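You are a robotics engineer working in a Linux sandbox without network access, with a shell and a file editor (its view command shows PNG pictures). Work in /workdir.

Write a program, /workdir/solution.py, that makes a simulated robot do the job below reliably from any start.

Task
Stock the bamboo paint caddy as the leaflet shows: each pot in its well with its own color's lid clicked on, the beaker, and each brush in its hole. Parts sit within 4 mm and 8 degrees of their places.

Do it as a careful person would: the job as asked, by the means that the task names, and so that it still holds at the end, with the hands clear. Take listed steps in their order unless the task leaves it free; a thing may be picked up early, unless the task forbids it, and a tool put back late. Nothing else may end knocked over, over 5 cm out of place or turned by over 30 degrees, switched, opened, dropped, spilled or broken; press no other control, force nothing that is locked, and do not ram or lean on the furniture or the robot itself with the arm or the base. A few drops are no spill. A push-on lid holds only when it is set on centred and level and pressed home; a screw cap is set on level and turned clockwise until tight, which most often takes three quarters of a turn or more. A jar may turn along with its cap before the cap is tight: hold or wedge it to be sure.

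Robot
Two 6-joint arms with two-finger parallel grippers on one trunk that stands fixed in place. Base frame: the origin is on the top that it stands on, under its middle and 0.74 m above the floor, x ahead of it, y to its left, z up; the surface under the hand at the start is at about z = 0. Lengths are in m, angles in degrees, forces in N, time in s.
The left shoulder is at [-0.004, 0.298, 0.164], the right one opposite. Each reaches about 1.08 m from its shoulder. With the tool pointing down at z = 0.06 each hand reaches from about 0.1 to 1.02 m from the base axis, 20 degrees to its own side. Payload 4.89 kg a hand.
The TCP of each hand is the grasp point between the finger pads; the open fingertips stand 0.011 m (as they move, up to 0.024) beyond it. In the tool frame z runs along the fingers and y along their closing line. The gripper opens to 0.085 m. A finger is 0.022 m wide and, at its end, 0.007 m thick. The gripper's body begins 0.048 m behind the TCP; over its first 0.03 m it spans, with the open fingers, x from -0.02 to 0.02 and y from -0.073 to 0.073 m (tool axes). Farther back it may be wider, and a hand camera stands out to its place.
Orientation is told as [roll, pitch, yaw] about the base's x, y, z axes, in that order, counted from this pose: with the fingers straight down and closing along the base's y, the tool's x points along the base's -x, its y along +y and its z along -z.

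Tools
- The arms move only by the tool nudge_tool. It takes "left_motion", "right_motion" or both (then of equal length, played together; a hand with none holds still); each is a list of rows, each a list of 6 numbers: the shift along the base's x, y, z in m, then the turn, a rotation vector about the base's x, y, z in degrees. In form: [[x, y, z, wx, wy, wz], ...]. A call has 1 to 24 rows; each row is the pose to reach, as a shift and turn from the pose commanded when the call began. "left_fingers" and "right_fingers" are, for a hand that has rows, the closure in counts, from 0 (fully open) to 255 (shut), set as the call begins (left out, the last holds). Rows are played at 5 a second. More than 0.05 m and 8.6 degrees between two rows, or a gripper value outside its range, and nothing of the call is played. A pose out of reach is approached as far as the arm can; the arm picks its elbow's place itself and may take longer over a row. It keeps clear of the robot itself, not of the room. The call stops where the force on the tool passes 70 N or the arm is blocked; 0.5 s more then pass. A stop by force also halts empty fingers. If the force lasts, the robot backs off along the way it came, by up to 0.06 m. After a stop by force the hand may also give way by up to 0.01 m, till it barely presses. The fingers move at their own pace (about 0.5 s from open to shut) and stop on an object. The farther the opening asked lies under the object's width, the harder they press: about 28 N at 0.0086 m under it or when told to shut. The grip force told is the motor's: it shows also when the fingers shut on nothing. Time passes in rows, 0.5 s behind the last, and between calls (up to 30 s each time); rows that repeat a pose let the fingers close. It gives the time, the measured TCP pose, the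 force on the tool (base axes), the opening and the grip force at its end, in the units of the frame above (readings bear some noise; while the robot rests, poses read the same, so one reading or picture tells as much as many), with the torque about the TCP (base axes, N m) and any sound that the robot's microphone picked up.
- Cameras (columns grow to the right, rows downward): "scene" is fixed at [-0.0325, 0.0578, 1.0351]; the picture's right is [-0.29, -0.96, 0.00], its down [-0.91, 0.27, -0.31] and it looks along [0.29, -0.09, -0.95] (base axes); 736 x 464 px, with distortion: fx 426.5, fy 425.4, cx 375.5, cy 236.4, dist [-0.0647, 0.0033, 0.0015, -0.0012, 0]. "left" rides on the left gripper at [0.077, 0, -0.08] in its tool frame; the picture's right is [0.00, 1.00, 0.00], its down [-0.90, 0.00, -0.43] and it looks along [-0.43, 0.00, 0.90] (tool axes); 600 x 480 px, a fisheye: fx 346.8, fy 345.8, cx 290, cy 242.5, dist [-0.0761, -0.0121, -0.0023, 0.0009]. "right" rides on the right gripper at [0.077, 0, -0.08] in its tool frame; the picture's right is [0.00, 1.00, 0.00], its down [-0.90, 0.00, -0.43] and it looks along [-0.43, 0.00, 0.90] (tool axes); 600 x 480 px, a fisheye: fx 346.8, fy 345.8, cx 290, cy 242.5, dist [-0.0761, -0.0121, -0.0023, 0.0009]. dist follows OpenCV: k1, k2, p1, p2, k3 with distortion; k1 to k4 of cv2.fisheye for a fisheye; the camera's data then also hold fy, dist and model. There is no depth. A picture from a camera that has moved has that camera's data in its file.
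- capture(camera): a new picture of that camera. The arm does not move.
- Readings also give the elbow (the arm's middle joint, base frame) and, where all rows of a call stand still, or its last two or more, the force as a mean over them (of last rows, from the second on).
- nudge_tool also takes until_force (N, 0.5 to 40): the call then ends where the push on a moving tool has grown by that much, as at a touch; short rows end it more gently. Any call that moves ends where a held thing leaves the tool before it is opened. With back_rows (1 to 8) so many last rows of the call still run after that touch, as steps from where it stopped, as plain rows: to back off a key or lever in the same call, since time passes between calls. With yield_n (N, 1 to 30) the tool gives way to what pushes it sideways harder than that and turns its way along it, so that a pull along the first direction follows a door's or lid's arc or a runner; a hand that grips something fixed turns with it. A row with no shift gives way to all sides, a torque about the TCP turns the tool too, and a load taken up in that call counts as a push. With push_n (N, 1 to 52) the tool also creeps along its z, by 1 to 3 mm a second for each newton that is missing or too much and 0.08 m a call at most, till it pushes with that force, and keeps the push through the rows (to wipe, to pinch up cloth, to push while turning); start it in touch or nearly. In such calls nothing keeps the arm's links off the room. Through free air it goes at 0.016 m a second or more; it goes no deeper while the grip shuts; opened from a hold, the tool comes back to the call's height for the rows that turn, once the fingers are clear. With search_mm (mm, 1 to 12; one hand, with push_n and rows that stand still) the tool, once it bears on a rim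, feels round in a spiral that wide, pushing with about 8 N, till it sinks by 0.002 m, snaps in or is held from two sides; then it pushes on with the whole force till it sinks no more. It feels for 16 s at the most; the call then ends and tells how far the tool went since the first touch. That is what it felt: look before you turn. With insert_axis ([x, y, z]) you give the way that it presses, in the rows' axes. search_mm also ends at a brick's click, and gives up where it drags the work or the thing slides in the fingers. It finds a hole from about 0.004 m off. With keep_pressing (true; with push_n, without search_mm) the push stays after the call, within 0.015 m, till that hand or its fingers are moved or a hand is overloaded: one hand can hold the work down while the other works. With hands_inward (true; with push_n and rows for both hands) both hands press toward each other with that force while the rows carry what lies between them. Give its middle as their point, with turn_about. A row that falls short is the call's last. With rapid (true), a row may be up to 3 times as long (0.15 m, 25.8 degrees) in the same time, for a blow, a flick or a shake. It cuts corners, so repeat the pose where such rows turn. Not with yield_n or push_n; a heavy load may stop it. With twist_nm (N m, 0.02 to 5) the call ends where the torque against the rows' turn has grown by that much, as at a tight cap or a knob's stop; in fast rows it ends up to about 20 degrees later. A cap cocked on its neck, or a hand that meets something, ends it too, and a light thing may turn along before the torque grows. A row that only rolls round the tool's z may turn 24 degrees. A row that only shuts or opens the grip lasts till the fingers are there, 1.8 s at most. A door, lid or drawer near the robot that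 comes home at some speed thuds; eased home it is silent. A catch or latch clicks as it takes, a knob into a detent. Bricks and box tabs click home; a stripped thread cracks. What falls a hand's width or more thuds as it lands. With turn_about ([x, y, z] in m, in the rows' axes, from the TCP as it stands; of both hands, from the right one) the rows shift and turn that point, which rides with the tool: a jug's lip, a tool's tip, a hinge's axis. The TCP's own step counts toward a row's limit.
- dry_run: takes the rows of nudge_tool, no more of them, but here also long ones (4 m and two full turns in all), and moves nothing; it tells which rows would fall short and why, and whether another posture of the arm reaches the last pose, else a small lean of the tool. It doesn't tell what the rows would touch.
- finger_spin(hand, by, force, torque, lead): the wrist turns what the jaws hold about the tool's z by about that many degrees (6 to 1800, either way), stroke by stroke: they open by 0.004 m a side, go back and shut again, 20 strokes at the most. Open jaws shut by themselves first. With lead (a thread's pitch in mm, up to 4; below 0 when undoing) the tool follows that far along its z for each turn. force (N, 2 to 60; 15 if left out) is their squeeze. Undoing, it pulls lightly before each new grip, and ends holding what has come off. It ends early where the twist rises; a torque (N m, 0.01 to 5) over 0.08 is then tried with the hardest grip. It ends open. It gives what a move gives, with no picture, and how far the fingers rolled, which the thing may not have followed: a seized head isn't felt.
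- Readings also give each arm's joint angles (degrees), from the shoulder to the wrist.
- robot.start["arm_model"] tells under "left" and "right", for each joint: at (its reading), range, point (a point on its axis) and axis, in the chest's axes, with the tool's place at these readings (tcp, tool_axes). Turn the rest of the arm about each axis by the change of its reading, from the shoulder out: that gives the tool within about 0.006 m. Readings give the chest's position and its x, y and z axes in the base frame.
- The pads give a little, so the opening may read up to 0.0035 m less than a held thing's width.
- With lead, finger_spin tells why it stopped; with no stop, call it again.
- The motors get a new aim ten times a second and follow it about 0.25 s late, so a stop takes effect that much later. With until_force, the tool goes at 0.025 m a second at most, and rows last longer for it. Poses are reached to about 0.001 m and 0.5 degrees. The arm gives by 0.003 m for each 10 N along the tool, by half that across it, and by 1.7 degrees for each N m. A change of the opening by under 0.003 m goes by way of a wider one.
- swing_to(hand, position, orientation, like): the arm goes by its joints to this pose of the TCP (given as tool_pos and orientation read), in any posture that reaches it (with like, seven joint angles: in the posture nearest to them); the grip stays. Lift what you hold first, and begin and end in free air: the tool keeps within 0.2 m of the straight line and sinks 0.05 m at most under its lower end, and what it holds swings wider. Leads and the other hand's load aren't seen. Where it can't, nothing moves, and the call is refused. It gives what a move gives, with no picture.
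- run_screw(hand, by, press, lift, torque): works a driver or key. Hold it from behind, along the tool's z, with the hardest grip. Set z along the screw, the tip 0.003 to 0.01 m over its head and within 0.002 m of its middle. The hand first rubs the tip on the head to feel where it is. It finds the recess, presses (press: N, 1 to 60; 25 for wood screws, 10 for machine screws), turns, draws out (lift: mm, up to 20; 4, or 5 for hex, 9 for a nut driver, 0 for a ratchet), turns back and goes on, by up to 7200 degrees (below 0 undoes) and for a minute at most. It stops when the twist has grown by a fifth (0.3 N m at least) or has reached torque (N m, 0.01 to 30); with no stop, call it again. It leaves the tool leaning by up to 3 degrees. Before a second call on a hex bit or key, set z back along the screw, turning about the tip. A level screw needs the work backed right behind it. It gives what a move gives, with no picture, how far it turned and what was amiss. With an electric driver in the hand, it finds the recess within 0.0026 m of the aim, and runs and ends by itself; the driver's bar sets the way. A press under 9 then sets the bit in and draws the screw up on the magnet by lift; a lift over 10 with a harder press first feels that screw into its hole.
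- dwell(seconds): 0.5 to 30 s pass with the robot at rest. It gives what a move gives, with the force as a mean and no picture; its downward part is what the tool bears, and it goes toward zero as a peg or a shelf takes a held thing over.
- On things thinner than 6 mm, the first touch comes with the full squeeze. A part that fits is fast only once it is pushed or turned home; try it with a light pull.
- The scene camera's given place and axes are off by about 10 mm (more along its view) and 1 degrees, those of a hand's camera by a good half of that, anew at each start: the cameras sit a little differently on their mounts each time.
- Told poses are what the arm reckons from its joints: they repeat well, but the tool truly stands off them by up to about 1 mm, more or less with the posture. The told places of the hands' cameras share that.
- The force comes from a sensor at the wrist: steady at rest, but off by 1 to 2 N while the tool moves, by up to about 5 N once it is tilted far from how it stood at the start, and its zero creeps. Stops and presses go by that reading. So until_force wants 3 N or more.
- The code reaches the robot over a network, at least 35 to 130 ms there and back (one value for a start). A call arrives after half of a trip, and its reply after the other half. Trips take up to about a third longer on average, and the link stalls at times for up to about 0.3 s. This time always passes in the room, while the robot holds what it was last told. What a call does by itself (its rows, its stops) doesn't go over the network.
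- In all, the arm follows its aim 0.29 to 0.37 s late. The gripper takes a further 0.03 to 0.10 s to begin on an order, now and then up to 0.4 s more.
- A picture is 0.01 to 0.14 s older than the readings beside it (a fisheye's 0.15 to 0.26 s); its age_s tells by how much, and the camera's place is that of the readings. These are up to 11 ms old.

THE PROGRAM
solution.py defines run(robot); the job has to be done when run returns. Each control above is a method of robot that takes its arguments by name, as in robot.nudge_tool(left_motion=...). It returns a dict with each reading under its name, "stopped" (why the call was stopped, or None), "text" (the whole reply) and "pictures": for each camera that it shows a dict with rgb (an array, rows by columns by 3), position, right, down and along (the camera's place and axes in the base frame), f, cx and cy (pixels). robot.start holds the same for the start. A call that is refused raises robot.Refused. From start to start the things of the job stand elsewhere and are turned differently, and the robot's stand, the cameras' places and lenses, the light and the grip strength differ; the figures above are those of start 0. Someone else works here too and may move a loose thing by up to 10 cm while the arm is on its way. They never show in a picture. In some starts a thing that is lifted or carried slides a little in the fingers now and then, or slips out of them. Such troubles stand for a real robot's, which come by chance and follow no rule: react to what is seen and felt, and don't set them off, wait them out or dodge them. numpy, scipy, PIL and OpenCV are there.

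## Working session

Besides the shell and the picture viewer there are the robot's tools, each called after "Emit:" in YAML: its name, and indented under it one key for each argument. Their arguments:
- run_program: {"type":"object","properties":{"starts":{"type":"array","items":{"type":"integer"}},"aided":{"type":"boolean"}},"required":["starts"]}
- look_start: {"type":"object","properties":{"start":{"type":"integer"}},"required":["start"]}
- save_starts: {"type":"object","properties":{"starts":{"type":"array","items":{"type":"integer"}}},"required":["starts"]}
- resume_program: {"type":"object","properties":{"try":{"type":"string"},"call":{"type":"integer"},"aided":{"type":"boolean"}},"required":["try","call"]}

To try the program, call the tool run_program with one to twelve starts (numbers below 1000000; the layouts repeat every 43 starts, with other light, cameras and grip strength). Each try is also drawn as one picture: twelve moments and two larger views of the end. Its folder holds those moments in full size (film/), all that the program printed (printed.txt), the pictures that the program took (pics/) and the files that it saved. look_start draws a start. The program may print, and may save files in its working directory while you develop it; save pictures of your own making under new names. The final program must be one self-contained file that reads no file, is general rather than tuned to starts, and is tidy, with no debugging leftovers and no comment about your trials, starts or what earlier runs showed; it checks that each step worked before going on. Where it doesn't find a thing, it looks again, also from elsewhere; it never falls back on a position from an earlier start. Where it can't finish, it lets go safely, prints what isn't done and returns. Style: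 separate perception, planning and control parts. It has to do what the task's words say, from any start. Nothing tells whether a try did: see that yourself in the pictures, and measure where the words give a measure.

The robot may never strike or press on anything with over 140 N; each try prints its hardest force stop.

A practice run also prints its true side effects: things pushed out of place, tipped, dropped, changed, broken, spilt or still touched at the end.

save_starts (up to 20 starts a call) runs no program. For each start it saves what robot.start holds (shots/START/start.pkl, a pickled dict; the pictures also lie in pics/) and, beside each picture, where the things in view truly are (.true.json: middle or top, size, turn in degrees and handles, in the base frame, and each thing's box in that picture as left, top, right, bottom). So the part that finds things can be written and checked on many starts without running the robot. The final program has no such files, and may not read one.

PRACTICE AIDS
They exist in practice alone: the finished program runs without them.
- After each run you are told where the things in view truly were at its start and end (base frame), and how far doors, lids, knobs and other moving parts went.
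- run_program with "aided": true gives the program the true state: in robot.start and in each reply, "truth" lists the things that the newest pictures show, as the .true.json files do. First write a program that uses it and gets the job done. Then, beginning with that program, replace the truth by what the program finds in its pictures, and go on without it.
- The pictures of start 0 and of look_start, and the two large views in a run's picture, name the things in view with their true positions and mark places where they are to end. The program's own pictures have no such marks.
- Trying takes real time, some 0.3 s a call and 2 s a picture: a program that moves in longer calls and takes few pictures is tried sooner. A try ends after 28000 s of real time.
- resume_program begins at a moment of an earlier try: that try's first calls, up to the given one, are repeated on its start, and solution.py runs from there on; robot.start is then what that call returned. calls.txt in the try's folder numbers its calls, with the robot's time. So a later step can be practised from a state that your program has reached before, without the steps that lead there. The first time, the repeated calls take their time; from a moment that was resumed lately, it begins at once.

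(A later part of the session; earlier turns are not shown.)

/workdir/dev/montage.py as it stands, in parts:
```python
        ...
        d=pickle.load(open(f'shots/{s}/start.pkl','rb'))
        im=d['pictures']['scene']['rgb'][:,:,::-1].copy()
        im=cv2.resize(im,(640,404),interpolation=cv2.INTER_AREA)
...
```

View /workdir/dev/m_scene0.png

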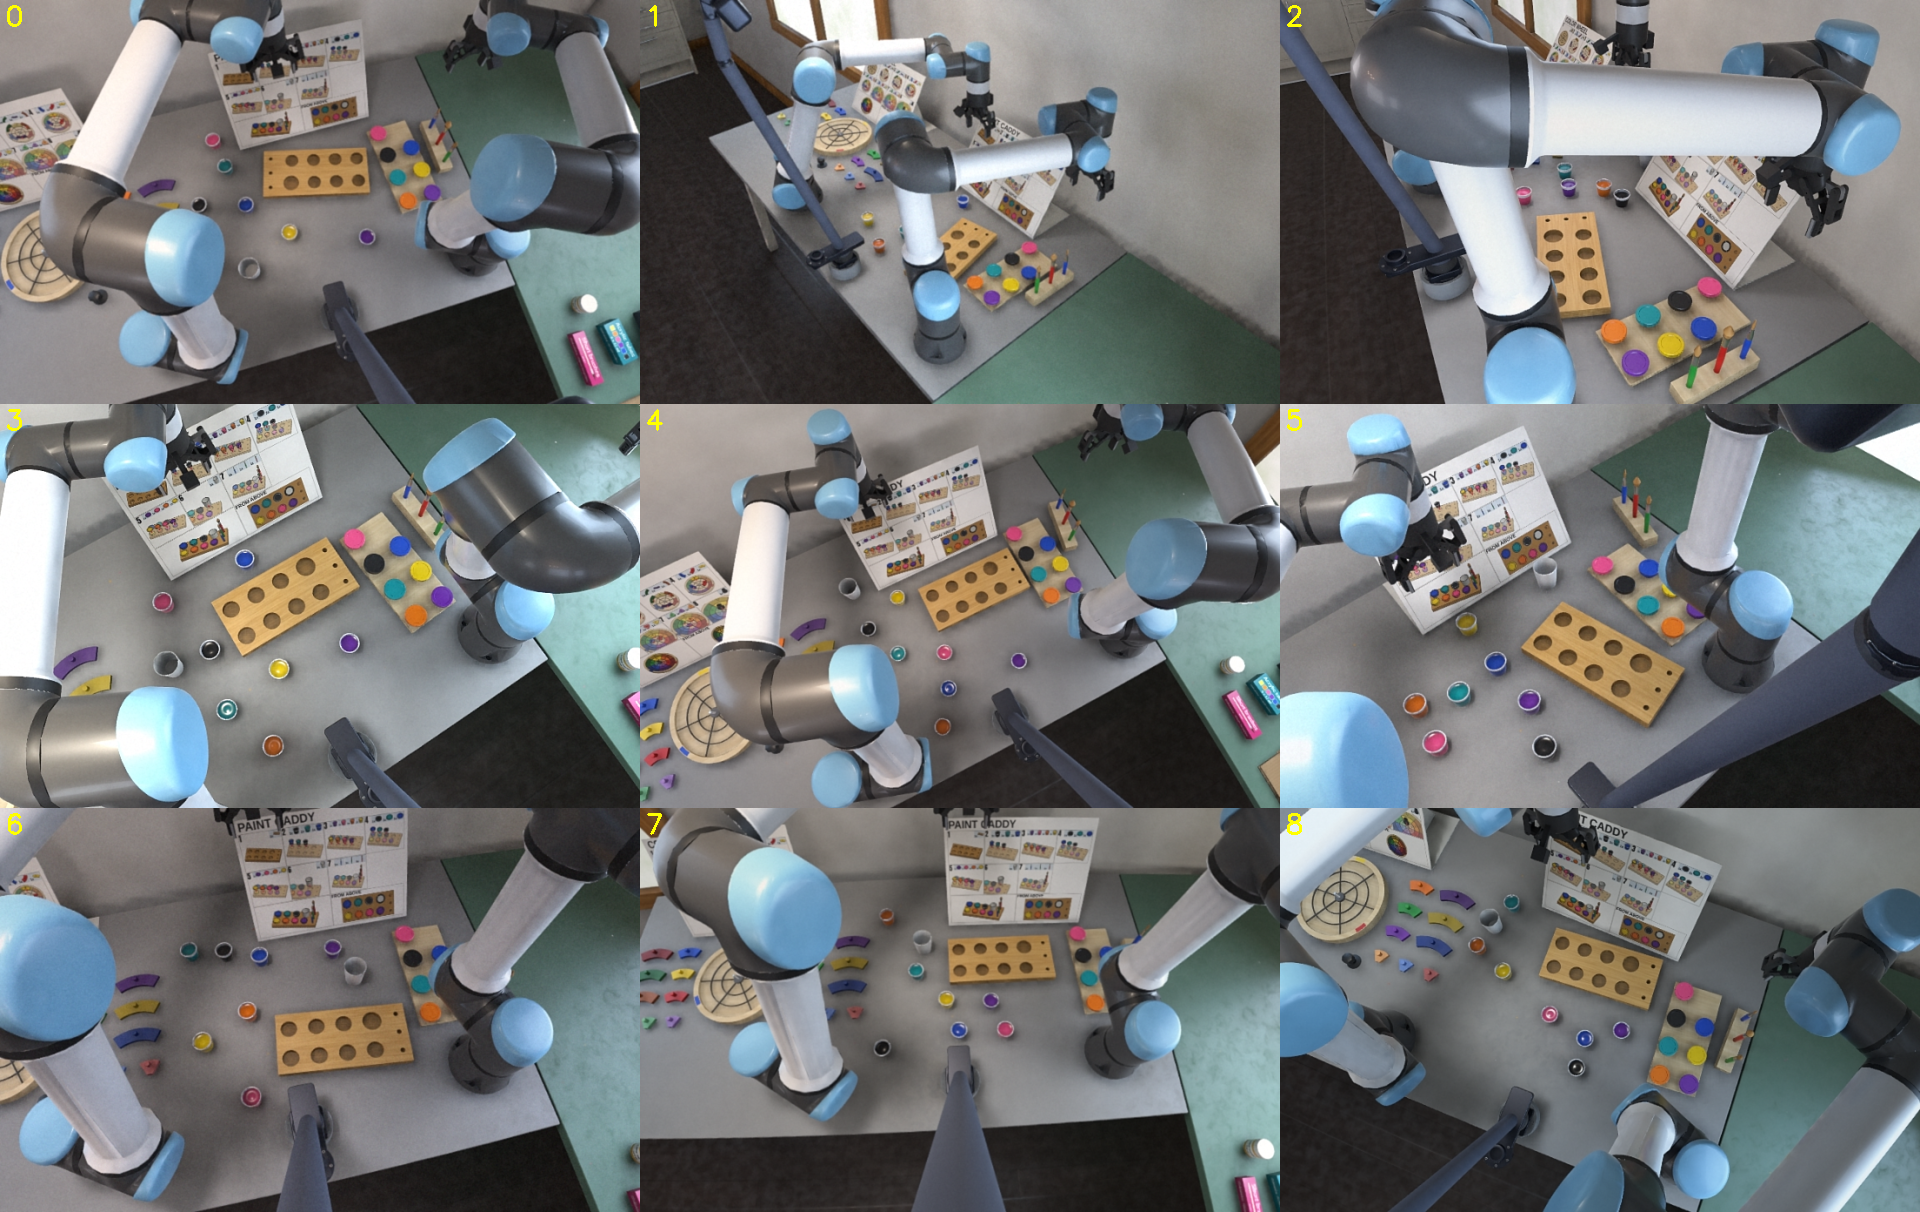

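View /workdir/dev/m_scene18.png

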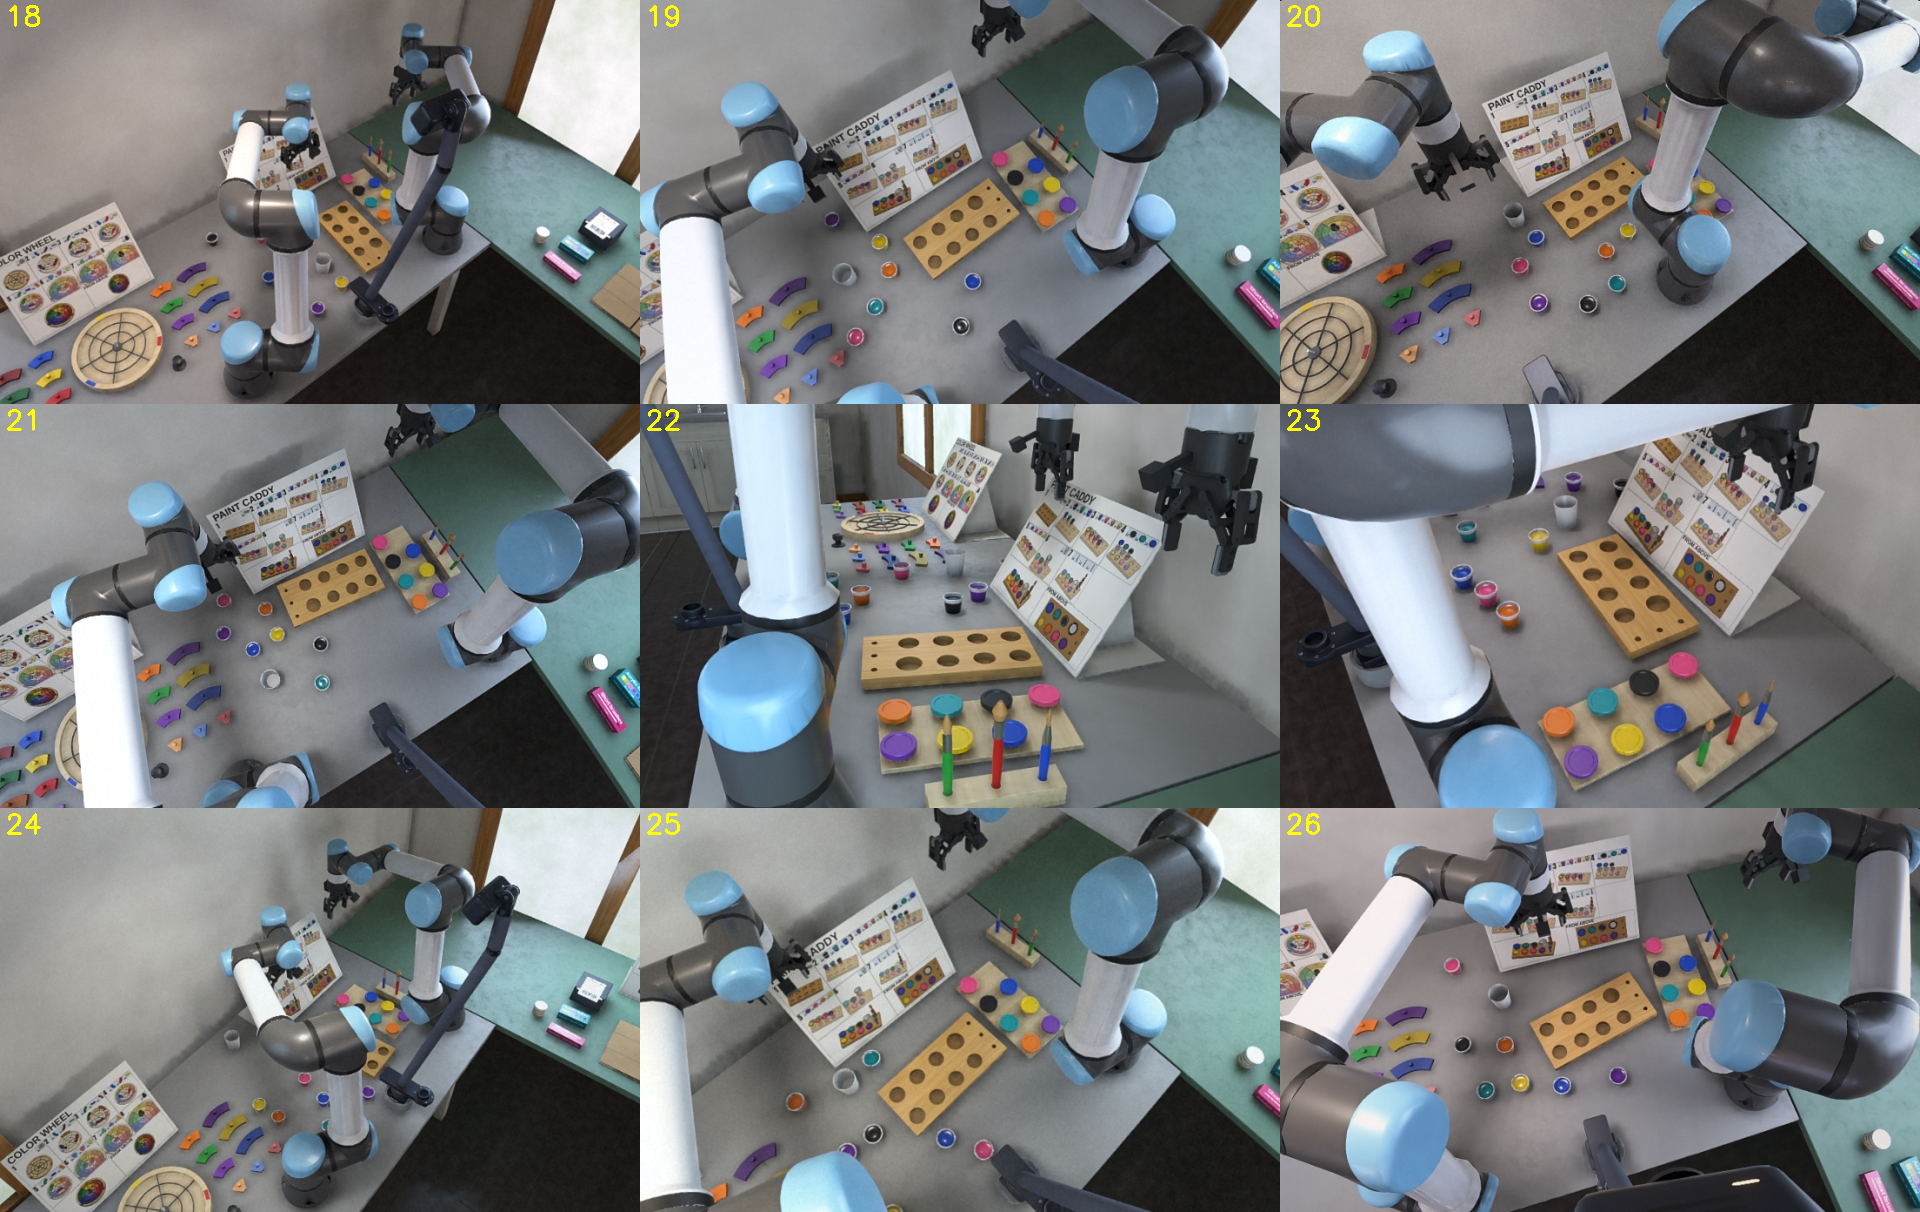

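View /workdir/dev/m_scene27.png

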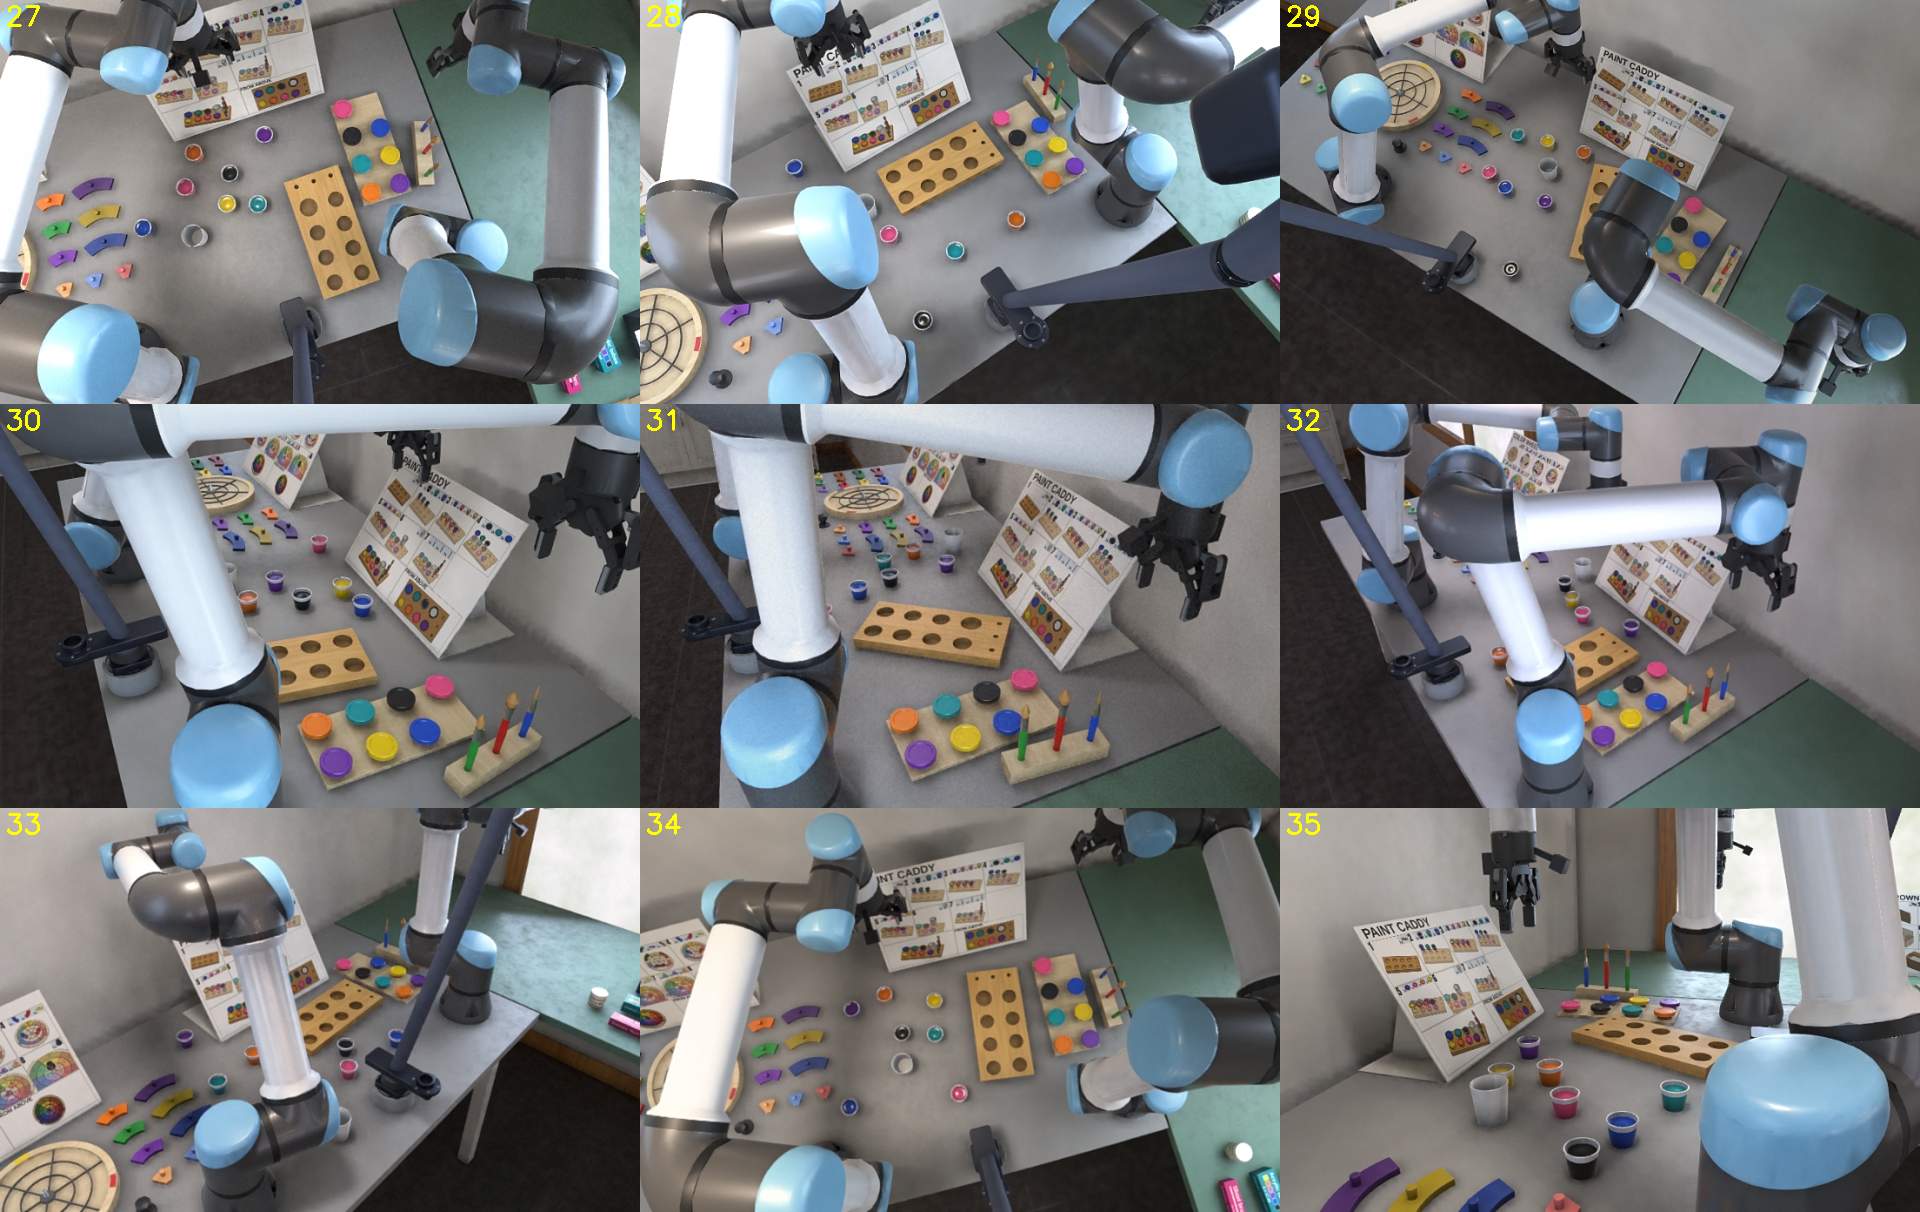

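Emit:
save_starts:
  starts: [40,41,42,43,44,45,86,87]

```text
shots/40: start.pkl, pics/000_scene.true.json, pics/000_right.true.json, pics/000_left.true.json
shots/41: start.pkl, pics/000_scene.true.json, pics/000_right.true.json, pics/000_left.true.json
shots/42: start.pkl, pics/000_scene.true.json, pics/000_right.true.json, pics/000_left.true.json
shots/43: start.pkl, pics/000_scene.true.json, pics/000_right.true.json, pics/000_left.true.json
shots/44: start.pkl, pics/000_scene.true.json, pics/000_right.true.json, pics/000_left.true.json
shots/45: start.pkl, pics/000_scene.true.json, pics/000_right.true.json, pics/000_left.true.json
shots/86: start.pkl, pics/000_scene.true.json, pics/000_right.true.json, pics/000_left.true.json
shots/87: start.pkl, pics/000_scene.true.json, pics/000_right.true.json, pics/000_left.true.json
```

```bash
cd /workdir && cat > dev/common.py <<'E'
import pickle,json,numpy as np,cv2
def truth(s):
    T={}
    for c in ('scene','left','right'):
        for t in json.load(open(f'/workdir/shots/{s}/pics/000_{c}.true.json'))['things']: T[t['name']]=t
    return T
def start(s): return pickle.load(open(f'/workdir/shots/{s}/start.pkl','rb'))
def mont(ims,nc):
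    ims=list(ims)
    while len(ims)%nc: ims.append(np.zeros_like(ims[0]))
    return np.vstack([np.hstack(ims[i:i+nc]) for i in range(0,len(ims),nc)])
E
cat > dev/layouts.py <<'E'
from common import *
COL=dict(yellow=(0,220,220),orange=(0,128,255),pink=(160,100,255),purple=(160,0,128),blue=(255,0,0),teal=(160,160,0),black=(0,0,0),white=(150,150,150),red=(0,0,255),green=(0,160,0))
ims=[]
names=set()
for s in range(43):
    T=truth(s); names|=set(T)
    im=np.full((200,320,3),255,np.uint8)
    P=lambda x,y:(int(145-y*230),int(180-x*230))
    for n,t in T.items():
        x,y,_=t['centre']
        if 'caddy' in n:
            a=np.radians(t['yaw']);R=np.array([[np.cos(a),-np.sin(a)],[np.sin(a),np.cos(a)]])
            pts=[P(*(np.array([x,y])+R@np.array(q))) for q in [(.155,.073),(-.155,.073),(-.155,-.073),(.155,-.073)]]
            cv2.polylines(im,[np.array(pts)],True,(0,100,160),1); cv2.line(im,pts[0],pts[3],(0,0,0),2)
        else:
            cv2.circle(im,P(x,y),int(t['size'][0]*115+.5),COL[n.split()[0]],1 if 'lid' in n else -1)
    for b in [(0.06,.42),(0.06,-.42)]: cv2.circle(im,P(*b),17,(200,150,100),1)
    cv2.circle(im,P(0,0),8,(0,0,0),1)
    cv2.putText(im,str(s),(3,15),0,.5,(0,0,0)); cv2.rectangle(im,(0,0),(319,199),(0,0,0))
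    ims.append(im)
cv2.imwrite('/workdir/dev/layouts.png',mont(ims,6))
print(names)
for a,b in [(0,43),(1,44),(0,86)]:
    A,B=truth(a),truth(b)
    print([(n,np.round(np.array(A[n]['centre'])-B[n]['centre'],3).tolist()) for n in A][:4], start(b)['pictures']['scene']['position'],start(b)['left_tool_pos'],start(b)['pictures']['left']['cx'],start(b)['pictures']['left']['dist'])
import itertools
mind=[]
allp=[]
for s in range(43):
    T=truth(s)
    ps=[np.array(t['centre'][:2]) for n,t in T.items() if n.endswith('pot') or 'beaker' in n]
    allp+=ps
    mind.append(min(np.linalg.norm(a-b) for a,b in itertools.combinations(ps,2)))
print(np.round(sorted(mind),3)); allp=np.array(allp); print(allp.min(0),allp.max(0))
for k in ['pink pot lid','purple pot lid','orange pot lid','green filbert brush','blue detail brush']:
    a=np.array([truth(s)[k]['centre'][:2]+[truth(s)[k]['yaw']] for s in range(43)]); print(k,a.min(0),a.max(0), 'dist to right base',np.linalg.norm(a[:,:2]-[.06,-.42],axis=1).min(),'left',np.linalg.norm(a[:,:2]-[.06,.42],axis=1).max())
E
cd dev && python3 layouts.py
```

```text
{'pink paint pot', 'blue detail brush', 'pink pot lid', 'orange paint pot', 'bamboo paint caddy', 'purple pot lid', 'yellow pot lid', 'teal paint pot', 'orange pot lid', 'yellow paint pot', 'blue pot lid', 'black paint pot', 'purple paint pot', 'red mop brush', 'green filbert brush', 'white beaker', 'blue paint pot'}
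[('bamboo paint caddy', [0.0, 0.0, 0.0]), ('yellow paint pot', [0.0, 0.0, 0.0]), ('orange paint pot', [0.0, 0.0, 0.0]), ('pink paint pot', [0.0, 0.0, 0.0])] [0.0661 0.6882 0.621 ] [0.3883, -0.0094, 0.3479] 290.0 [-0.0761 -0.0121 -0.0023  0.0009]
[('bamboo paint caddy', [0.0, 0.0, 0.0]), ('yellow paint pot', [0.0, 0.0, 0.0]), ('orange paint pot', [0.0, 0.0, 0.0]), ('pink paint pot', [0.0, 0.0, 0.0])] [ 0.1159 -0.1837  1.0253] [0.5607, 0.0122, 0.3374] 290.0 [-0.0761 -0.0121 -0.0023  0.0009]
[('bamboo paint caddy', [0.0, 0.0, 0.0]), ('yellow paint pot', [0.0, 0.0, 0.0]), ('orange paint pot', [0.0, 0.0, 0.0]), ('pink paint pot', [0.0, 0.0, 0.0])] [0.046  0.6688 0.6554] [0.5591, 0.0521, 0.3337] 290.0 [-0.0761 -0.0121 -0.0023  0.0009]
[0.067 0.071 0.071 0.072 0.076 0.076 0.076 0.076 0.077 0.077 0.078 0.078
 0.08  0.081 0.081 0.082 0.082 0.083 0.084 0.084 0.085 0.085 0.085 0.086
 0.086 0.086 0.086 0.087 0.089 0.09  0.091 0.093 0.093 0.093 0.095 0.096
 0.097 0.098 0.102 0.105 0.105 0.105 0.116]
[ 0.022 -0.366] [0.655 0.338]
pink pot lid [   0.4     -0.593 -102.   ] [  0.509  -0.238 -84.   ] dist to right base 0.37563413050467076 left 1.068535914230308
purple pot lid [   0.164   -0.663 -102.   ] [  0.272  -0.31  -84.   ] dist to right base 0.13538463723776048 left 1.0879820770582573
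orange pot lid [   0.166   -0.585 -102.   ] [  0.275  -0.232 -84.   ] dist to right base 0.14270599146496968 left 1.0105745890333873
green filbert brush [   0.202   -0.714 -108.   ] [  0.473  -0.383 -76.   ] dist to right base 0.14674126890551276 left 1.2068657754696666
blue detail brush [   0.322   -0.686 -108.   ] [  0.589  -0.381 -76.   ] dist to right base 0.26488676826145924 left 1.2260004078302749
```

View /workdir/dev/layouts.png

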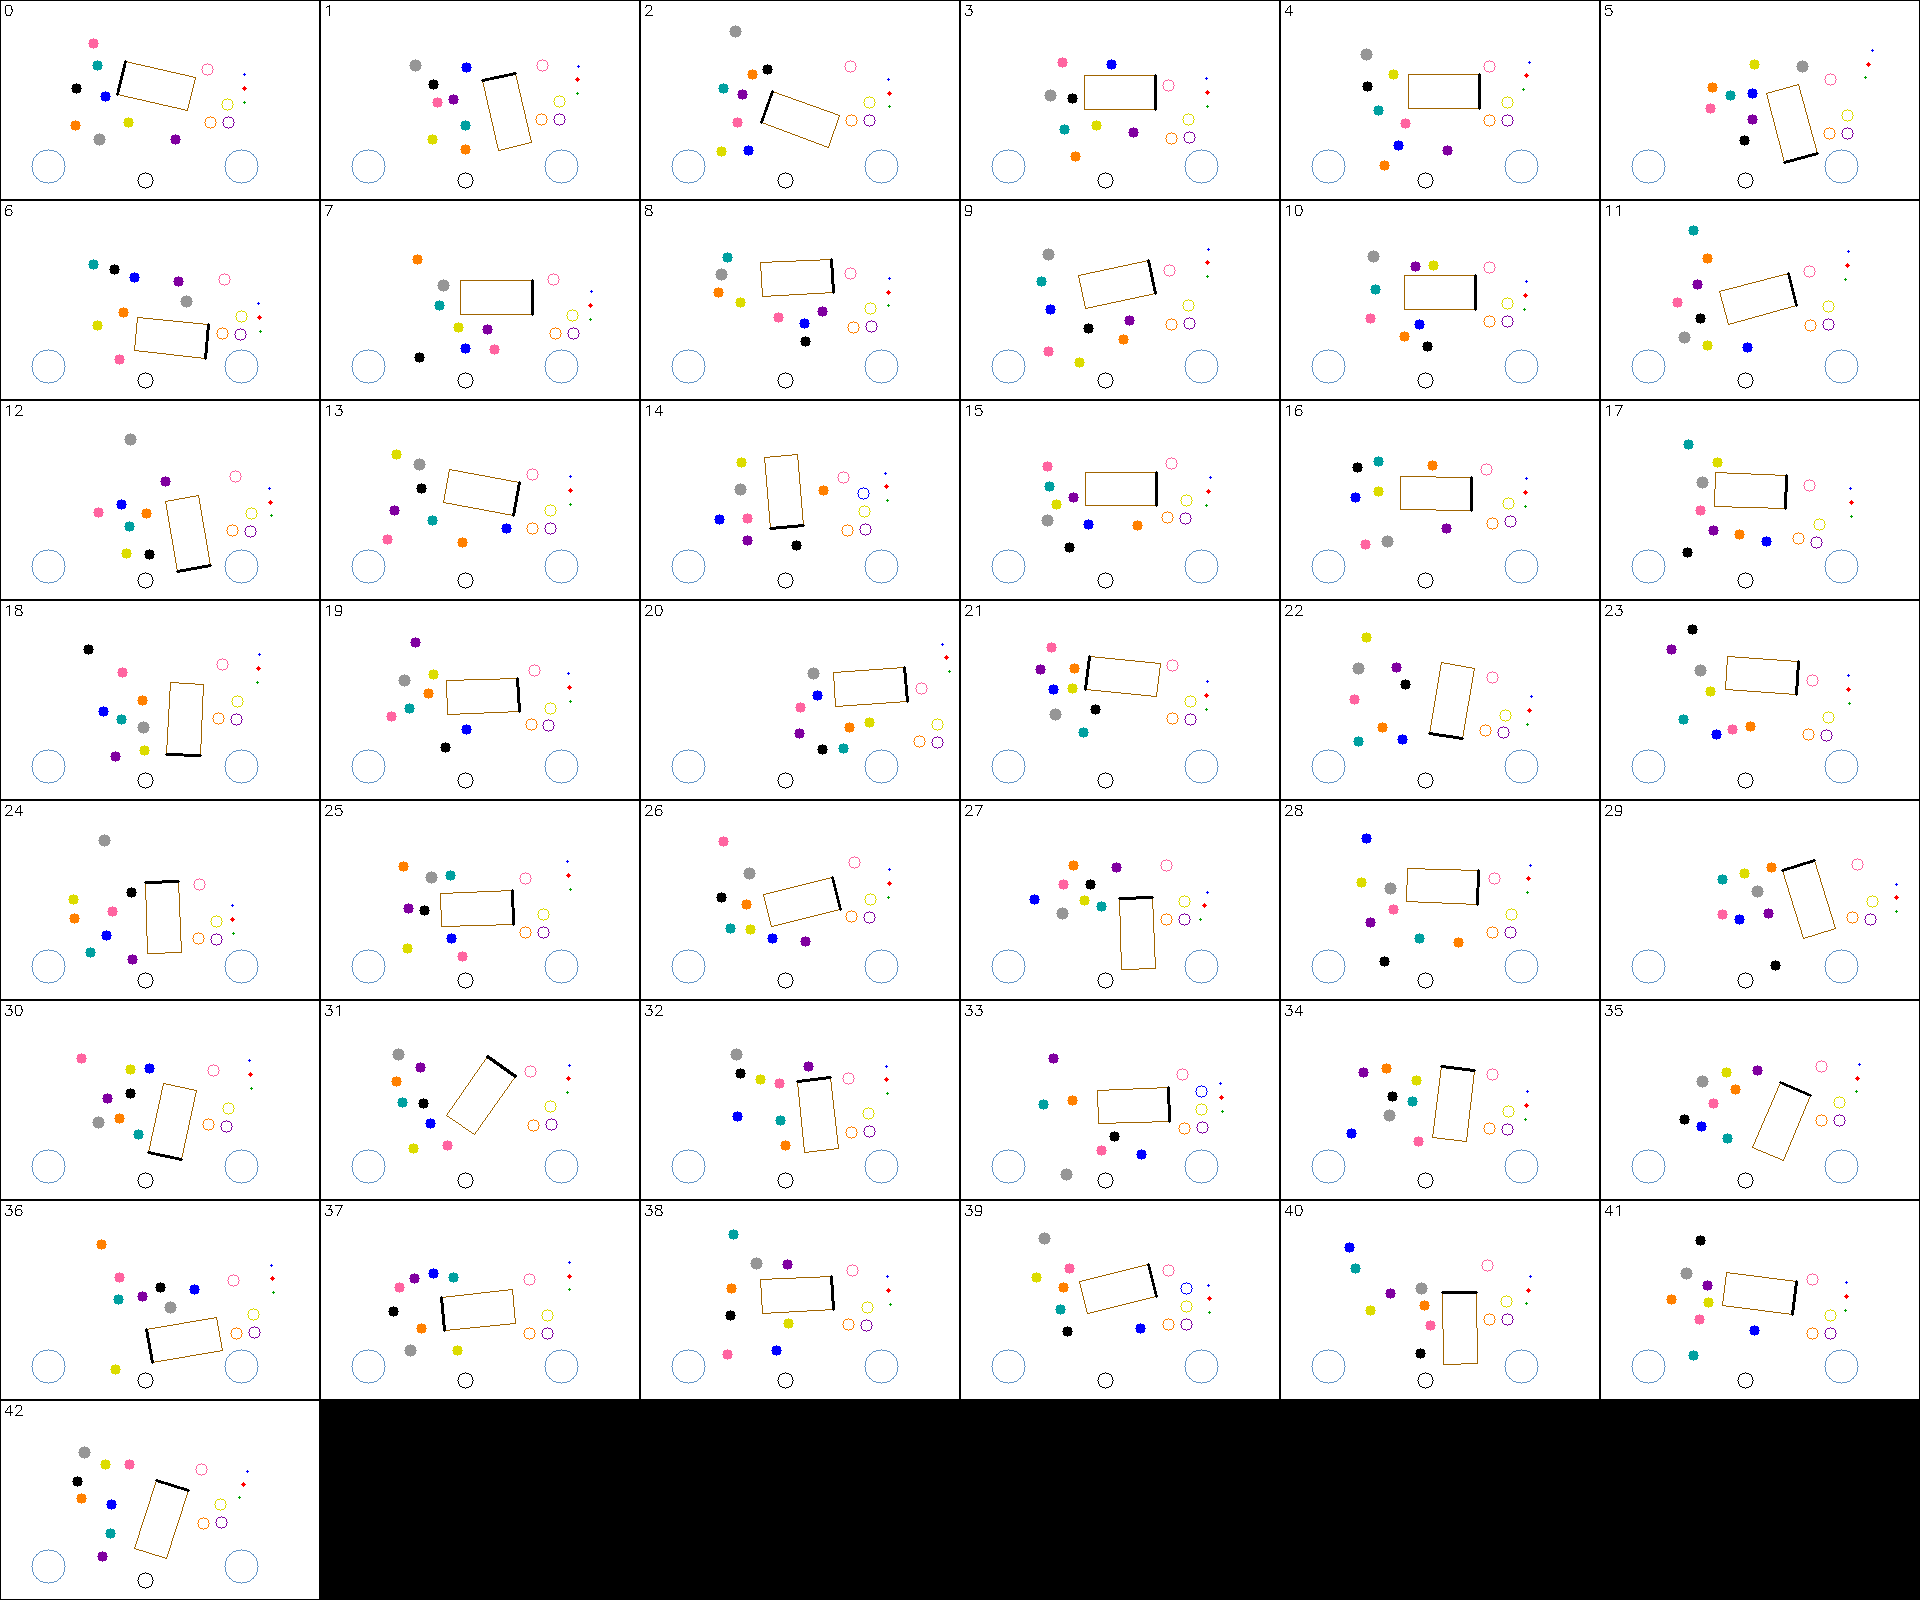

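```bash
cd /workdir && cat > dev/xlib.py <<'E'
import numpy as np, cv2, pickle, time
from scipy.spatial.transform import Rotation as Rot
R0=np.diag([-1.,1.,-1.])
def ori2R(o): return Rot.from_euler('xyz',o,degrees=True).as_matrix()@R0
def R2ori(R): return Rot.from_matrix(R@R0).as_euler('xyz',degrees=True)
def toolR(yaw,pitch=0,roll=0): return ori2R([roll,pitch,yaw])
class X:
    def __init__(s,robot):
        s.r=robot; s.last=robot.start; s.n=0
        s.cmd={h:(np.array(s.last[h+'_tool_pos']),ori2R(s.last[h+'_orientation'])) for h in ('left','right')}
        s.log=[]
    def pose(s,h): return np.array(s.last[h+'_tool_pos']),ori2R(s.last[h+'_orientation'])
    def go(s,h,p,R=None,fingers=None,step=0.045,hold=0,verbose=False,**kw):
        p=np.array(p,float)
        if R is None: R=s.cmd[h][1]
        while True:
            p0,Rc=s.cmd[h]
            d=p-p0; w=Rot.from_matrix(R@Rc.T).as_rotvec(degrees=True)
            n=max(1,int(np.ceil(max(np.linalg.norm(d)/step,np.linalg.norm(w)/8))))
            m=min(n,24-hold)
            rows=[list(np.r_[d,w]*(i+1)/n) for i in range(m)]
            if m==n: rows+=[rows[-1]]*hold
            a={h+'_motion':[[float(v) for v in r] for r in rows]}
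            if fingers is not None: a[h+'_fingers']=int(fingers)
            t=time.time()
            s.last=s.r.nudge_tool(**a,**kw)
            if verbose: print(s.last['text'],list(s.last.get('pictures',{})),time.time()-t)
            s.cmd[h]=(p0+rows[-1][:3],Rot.from_rotvec(rows[-1][3:],degrees=True).as_matrix()@Rc)
            if s.last['stopped']:
                print('STOP',s.last['stopped']); s.cmd[h]=s.pose(h); break
            if m==n: break
        return s.last
    def snap(s,h,tag):
        r=s.r.capture(camera=h)
        d={k:v for k,v in r.items()}
        d['tag']=tag; d['hand']=h
        pickle.dump(d,open(f'snap_{s.n:03d}_{tag}.pkl','wb')); s.n+=1
        return r
E
cat > dev/x1.py <<'E'
def run(robot):
    x=X(robot)
    x.go('left',[0.45,0.0,0.31],verbose=True)
    r=x.snap('left','a'); print(r['text'],r.keys())
    x.go('left',[0.50,-0.05,0.22],toolR(0,-25),verbose=True)
    x.snap('left','leaf')
    x.go('left',[0.52,-0.13,0.12],toolR(0,-25))
    x.snap('left','leaf')
    x.go('left',[0.52,0.04,0.12],toolR(0,-25))
    x.snap('left','leaf')
    x.go('left',[0.56,-0.08,0.17],toolR(0,-25))
    x.snap('left','leaf')
    x.go('left',[0.41,-0.05,0.16],toolR(0))
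    x.snap('left','caddy')
    for yaw in (60,120,180):
        x.go('left',[0.41,-0.05,0.16],toolR(yaw*0.75))
        x.snap('left','caddy')
    x.go('left',[0.41,-0.05,0.16],toolR(0))
    for yaw in (-45,-90,-135):
        x.go('left',[0.41,-0.05,0.12],toolR(yaw))
        x.snap('left','caddy')
    x.go('left',[0.41,-0.05,0.07],toolR(0))
    x.snap('left','caddy')
    x.go('left',[0.43,0.06,0.07],toolR(0))
    x.snap('left','caddy')
    x.go('left',[0.50,-0.05,0.19],toolR(0,22))
    x.snap('left','caddy')
    x.go('left',[0.41,-0.1,0.15],toolR(0,0,22))
    x.snap('left','caddy')
    x.go('left',[0.249,0.071,0.15],toolR(0))
    x.snap('left','pot')
    x.go('left',[0.249,0.071,0.07],toolR(0))
    x.snap('left','pot')
    x.go('left',[0.249,0.071,0.028],toolR(0))
    x.snap('left','pot')
    x.go('left',[0.249,0.071,0.032],toolR(0,-30))
    x.snap('left','pot')
    x.go('left',[0.249,0.071,0.15],toolR(0))
    x.go('left',[0.4,0.3,0.3],toolR(0))
    x.go('right',[0.40,-0.32,0.25],toolR(0))
    x.snap('right','lids')
    x.go('right',[0.404,-0.274,0.08],toolR(0))
    x.snap('right','lids')
    x.go('right',[0.404,-0.274,0.06],toolR(-90,0))
    x.snap('right','lids')
    x.go('right',[0.404,-0.29,0.07],toolR(-90,-35))
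    x.snap('right','lids')
    x.go('right',[0.404,-0.36,0.10],toolR(-90,-55))
    x.snap('right','brush')
    x.go('right',[0.404,-0.30,0.2],toolR(-90,0))
    for rows in ([[-0.2,-0.1,-0.17,0,0,0]],[[0.7,0,0,0,0,0]],[[0,0,0,0,0,-90],[0,0,0,0,0,-170]],[[0.05,0,0,0,0,0]]):
        r=robot.dry_run(right_motion=rows); print(r)
    x.snap('scene','scene')
E
cat dev/xlib.py dev/x1.py > solution.py
```

```text
(no output)
```

Emit:
run_program:
  starts: [0]
  aided: true

```text
start 0: the program ran to its end; ended at 60 s after 59 calls; force stops 0; side effects: none; picture: runs/005_start0/film.png
truly, at the start (base frame, m): bamboo paint caddy middle [0.41, -0.05, 0.012], turned 77.0 degrees; yellow paint pot middle [0.249, 0.071, 0.018], turned -78.0 degrees; orange paint pot middle [0.237, 0.304, 0.018], turned -122.0 degrees; pink paint pot middle [0.593, 0.225, 0.018], turned -83.0 degrees; purple paint pot middle [0.177, -0.133, 0.018], turned -173.0 degrees; blue paint pot middle [0.361, 0.171, 0.018], turned -24.0 degrees; teal paint pot middle [0.497, 0.205, 0.018], turned 124.0 degrees; black paint pot middle [0.397, 0.3, 0.018], turned 132.0 degrees; white beaker middle [0.177, 0.197, 0.031], turned 93.0 degrees; red mop brush middle [0.397, -0.432, 0.081], turned -91.0 degrees; green filbert brush middle [0.337, -0.431, 0.076], turned -91.0 degrees; blue detail brush middle [0.457, -0.433, 0.071], turned -91.0 degrees; yellow pot lid middle [0.33, -0.357, 0.024], turned -87.0 degrees; orange pot lid middle [0.248, -0.283, 0.024], turned -87.0 degrees; pink pot lid middle [0.482, -0.27, 0.024], turned -87.0 degrees; purple pot lid middle [0.252, -0.361, 0.024], turned -87.0 degrees
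truly, at the end (base frame, m): bamboo paint caddy middle [0.41, -0.05, 0.012], turned 77.0 degrees; yellow paint pot middle [0.249, 0.071, 0.018], turned -78.0 degrees; orange paint pot middle [0.237, 0.304, 0.018], turned -122.0 degrees; pink paint pot middle [0.593, 0.225, 0.018], turned -83.0 degrees; purple paint pot middle [0.177, -0.133, 0.018], turned -173.0 degrees; blue paint pot middle [0.361, 0.171, 0.018], turned -24.0 degrees; teal paint pot middle [0.497, 0.205, 0.018], turned 124.0 degrees; black paint pot middle [0.397, 0.3, 0.018], turned 132.0 degrees; white beaker middle [0.177, 0.197, 0.031], turned 93.0 degrees; red mop brush middle [0.397, -0.432, 0.081], turned -91.0 degrees; green filbert brush middle [0.337, -0.431, 0.076], turned -91.0 degrees; blue detail brush middle [0.457, -0.433, 0.071], turned -91.0 degrees; yellow pot lid middle [0.33, -0.357, 0.024], turned -87.0 degrees; orange pot lid middle [0.248, -0.283, 0.024], turned -87.0 degrees; pink pot lid middle [0.482, -0.27, 0.024], turned -87.0 degrees; purple pot lid middle [0.252, -0.361, 0.024], turned -87.0 degrees
0, 'foot_top_z': [0.02, 0.028]}], 'pictures': {}}
{'stopped': None, 'text': 'every row is in reach', 'every row is in reach': '', 'truth': [{'name': 'bamboo paint caddy', 'centre': [0.41, -0.05, 0.012], 'size': [0.31, 0.146, 0.024], 'yaw': 77.0, 'tilt': 0, 'foot_top_z': [0.0, 0.024]}, {'name': 'yellow paint pot', 'centre': [0.249, 0.071, 0.018], 'size': [0.044, 0.044, 0.036], 'yaw': -78.0, 'tilt': 0, 'foot_top_z': [0.0, 0.036]}, {'name': 'orange paint pot', 'centre': [0.237, 0.304, 0.018], 'size': [0.044, 0.044, 0.036], 'yaw': -122.0, 'tilt': 0, 'foot_top_z': [0.0, 0.036]}, {'name': 'pink paint pot', 'centre': [0.593, 0.225, 0.018], 'size': [0.044, 0.044, 0.036], 'yaw':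 -83.0, 'tilt': 0, 'foot_top_z': [0.0, 0.036]}, {'name': 'purple paint pot', 'centre': [0.177, -0.133, 0.018], 'size': [0.044, 0.044, 0.036], 'yaw': -173.0, 'tilt': 0, 'foot_top_z': [0.0, 0.036]}, {'name': 'blue paint pot', 'centre': [0.361, 0.171, 0.018], 'size': [0.044, 0.044, 0.036], 'yaw': -24.0, 'tilt': 0, 'foot_top_z': [0.0, 0.036]}, {'name': 'teal paint pot', 'centre': [0.497, 0.205, 0.018], 'size': [0.044, 0.044, 0.036], 'yaw': 124.0, 'tilt': 0, 'foot_top_z': [0.0, 0.036]}, {'name': 'black paint pot', 'centre': [0.397, 0.3, 0.018], 'size': [0.044, 0.044, 0.036], 'yaw': 132.0, 'tilt': 0, 'foot_top_z': [0.0, 0.036]}, {'name': 'white beaker', 'centre': [0.177, 0.197, 0.031], 'size': [0.054, 0.053, 0.062], 'yaw': 93.0, 'tilt': 0, 'foot_top_z': [0.0, 0.062]}, {'name': 'red mop brush', 'centre': [0.397, -0.432, 0.081], 'size': [0.018, 0.018, 0.15], 'yaw': -91.0, 'tilt': 0, 'foot_top_z': [0.006, 0.156]}, {'name': 'green filbert brush', 'centre': [0.337, -0.431, 0.076], 'size': [0.013, 0.013, 0.14], 'yaw': -91.0, 'tilt': 0, 'foot_top_z': [0.006, 0.146]}, {'name': 'blue detail brush', 'centre': [0.457, -0.433, 0.071], 'size': [0.013, 0.013, 0.13], 'yaw': -91.0, 'tilt': 0, 'foot_top_z': [0.006, 0.136]}, {'name': 'yellow pot lid', 'centre': [0.33, -0.357, 0.024], 'size': [0.051, 0.051, 0.008], 'yaw': -87.0, 'tilt': 0, 'foot_top_z': [0.02, 0.028]}, {'name': 'orange pot lid', 'centre': [0.248, -0.283, 0.024], 'size': [0.051, 0.051, 0.008], 'yaw': -87.0, 'tilt': 0, 'foot_top_z': [0.02, 0.028]}, {'name': 'pink pot lid', 'centre': [0.482, -0.27, 0.024], 'size': [0.051, 0.051, 0.008], 'yaw': -87.0, 'tilt': 0, 'foot_top_z': [0.02, 0.028]}, {'name': 'purple pot lid', 'centre': [0.252, -0.361, 0.024], 'size': [0.051, 0.051, 0.008], 'yaw': -87.0, 'tilt': 0, 'foot_top_z': [0.02, 0.028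]}], 'pictures': {}}
```

```bash
cd /workdir/runs/005_start0; ls . pics film | head -120 | tr '\n' ' '; cut -c1-420 printed.txt | sed "s/'truth'.*//" | head -80; head -5 calls.txt | cut -c1-200
```

```text
.: calls.txt film film.png pics printed.txt snap_000_a.pkl snap_001_leaf.pkl snap_002_leaf.pkl snap_003_leaf.pkl snap_004_leaf.pkl snap_005_caddy.pkl snap_006_caddy.pkl snap_007_caddy.pkl snap_008_caddy.pkl snap_009_caddy.pkl snap_010_caddy.pkl snap_011_caddy.pkl snap_012_caddy.pkl snap_013_caddy.pkl snap_014_caddy.pkl snap_015_caddy.pkl snap_016_pot.pkl snap_017_pot.pkl snap_018_pot.pkl snap_019_pot.pkl snap_020_lids.pkl snap_021_lids.pkl snap_022_lids.pkl snap_023_lids.pkl snap_024_brush.pkl snap_025_scene.pkl solution.py  film: 00_0s.png 01_5s.png 02_10s.png 03_16s.png 04_23s.png 05_31s.png 06_43s.png 07_48s.png 08_53s.png 09_59s.png 10_60s.png 11_60s.png  pics: 000_left.json 000_left.png 000_right.json 000_right.png 000_scene.json 000_scene.png 002_left.json 002_left.png 004_left.json 004_left.png 006_left.json 006_left.png 009_left.json 009_left.png 011_left.json 011_left.png 013_left.json 013_left.png 016_left.json 016_left.png 018_left.json 018_left.png 021_left.json 021_left.png 025_left.json 025_left.png 027_left.json 027_left.png 029_left.json 029_left.png 032_left.json 032_left.png 034_left.json 034_left.png 036_left.json 036_left.png 038_left.json 038_left.png 041_left.json 041_left.png 043_left.json 043_left.png 045_left.json 045_left.png 048_left.json 048_left.png 053_right.json 053_right.png 055_right.json 055_right.png 058_right.json 058_right.png 060_right.json 060_right.png 062_right.json 062_right.png 069_scene.json 069_scene.png t: 1.5
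left_tool_pos: [0.4494, -0.0001, 0.3099]
left_orientation: [0.0, -0.1, 0.1]
left_force: [0.3, -0.2, 0.6]
left_moment: [0.04, 0.06, -0.02]
left_gripper_width: 0.0852
left_grip_force: 0.0
left_joint angles: [33.7, 8.9, 0.0, 85.8, 94.8, 90.1, 33.8]
left_elbow: [0.1111, 0.378, 0.584]
right_tool_pos: [0.5032, -0.4872, 0.2521]
right_orientation: [0.1, 0.0, 0.0]
right_force: [-0.5, -0.5, -0.1]
right_moment: [0.07, -0.08, 0.0]
right_gripper_width: 0.0852
right_grip_force: 0.2
right_joint angles: [-26.1, -7.2, 0.0, 110.7, 103.5, 89.9, -26.1]
right_elbow: [0.0151, -0.3901, 0.586]
left joints allow a turn about the tool's z of: [200.0, -140.0]
chest position: [-0.0002, -0.0001, 0.164]
chest axes: [[1.0, 0.0001, 0.0], [-0.0001, 1.0, 0.0], [0.0, 0.0, 1.0]] [] 0.9158642292022705
taken dict_keys(['stopped', 'text', 'taken', 
t: 3.4
left_tool_pos: [0.4997, -0.0503, 0.2206]
left_orientation: [-0.2, -24.9, 0.3]
left_force: [0.4, -0.5, 2.0]
left_moment: [0.05, 0.21, 0.04]
left_gripper_width: 0.0852
left_grip_force: 0.1
left_joint angles: [40.9, 15.5, 0.0, 99.6, 134.5, 105.9, 38.4]
left_elbow: [0.1409, 0.3398, 0.574]
right_tool_pos: [0.5032, -0.4873, 0.2522]
right_orientation: [0.0, 0.0, 0.0]
right_force: [0.1, -0.4, -0.2]
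right_moment: [0.05, 0.01, 0.01]
right_gripper_width: 0.0852
right_grip_force: 0.0
right_joint angles: [-26.1, -7.2, 0.0, 110.7, 103.5, 90.0, -26.1]
right_elbow: [0.0151, -0.3901, 0.586]
left joints allow a turn about the tool's z of: [210.0, -130.0]
chest position: [-0.0002, -0.0001, 0.164]
chest axes: [[1.0, 0.0, 0.0], [0.0, 1.0, 0.0], [0.0, 0.0, 1.0]] [] 1.011373519897461
{'stopped': None, 'text': "right hand would fall short: row 1 (row 1: the arm would meet the robot's body; short by 0.076 m and 0.0 degrees; no clear posture reaches the last pose from here)", 'right hand would fall short': "row 1 (row 1: the arm would meet the robot's body; short by 0.076 m and 0.0 degrees; no clear posture reaches the last pose from here)", 
{'stopped': None, 'text': 'right hand would fall short: row 1 (row 1: joint 3 at its end (1 is at the shoulder); short by 0.173 m and 0.0 degrees; no clear posture reaches the last pose from here)', 'right hand would fall short': 'row 1 (row 1: joint 3 at its end (1 is at the shoulder); short by 0.173 m and 0.0 degrees; no clear posture reaches the last pose from here)', 
{'stopped': None, 'text': 'right hand would fall short: row 2 (row 2: joint 6 at its end (1 is at the shoulder); short by 0.002 m and 82.0 degrees; another posture of the arm reaches the last pose)', 'right hand would fall short': 'row 2 (row 2: joint 6 at its end (1 is at the shoulder); short by 0.002 m and 82.0 degrees; another posture of the arm reaches the last pose)', 
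{'stopped': None, 'text': 'every row is in reach', 'every row is in reach': '', 
1 1.5 s nudge_tool
2 1.6 s capture
3 3.4 s nudge_tool
4 3.5 s capture
5 4.9 s nudge_tool
```

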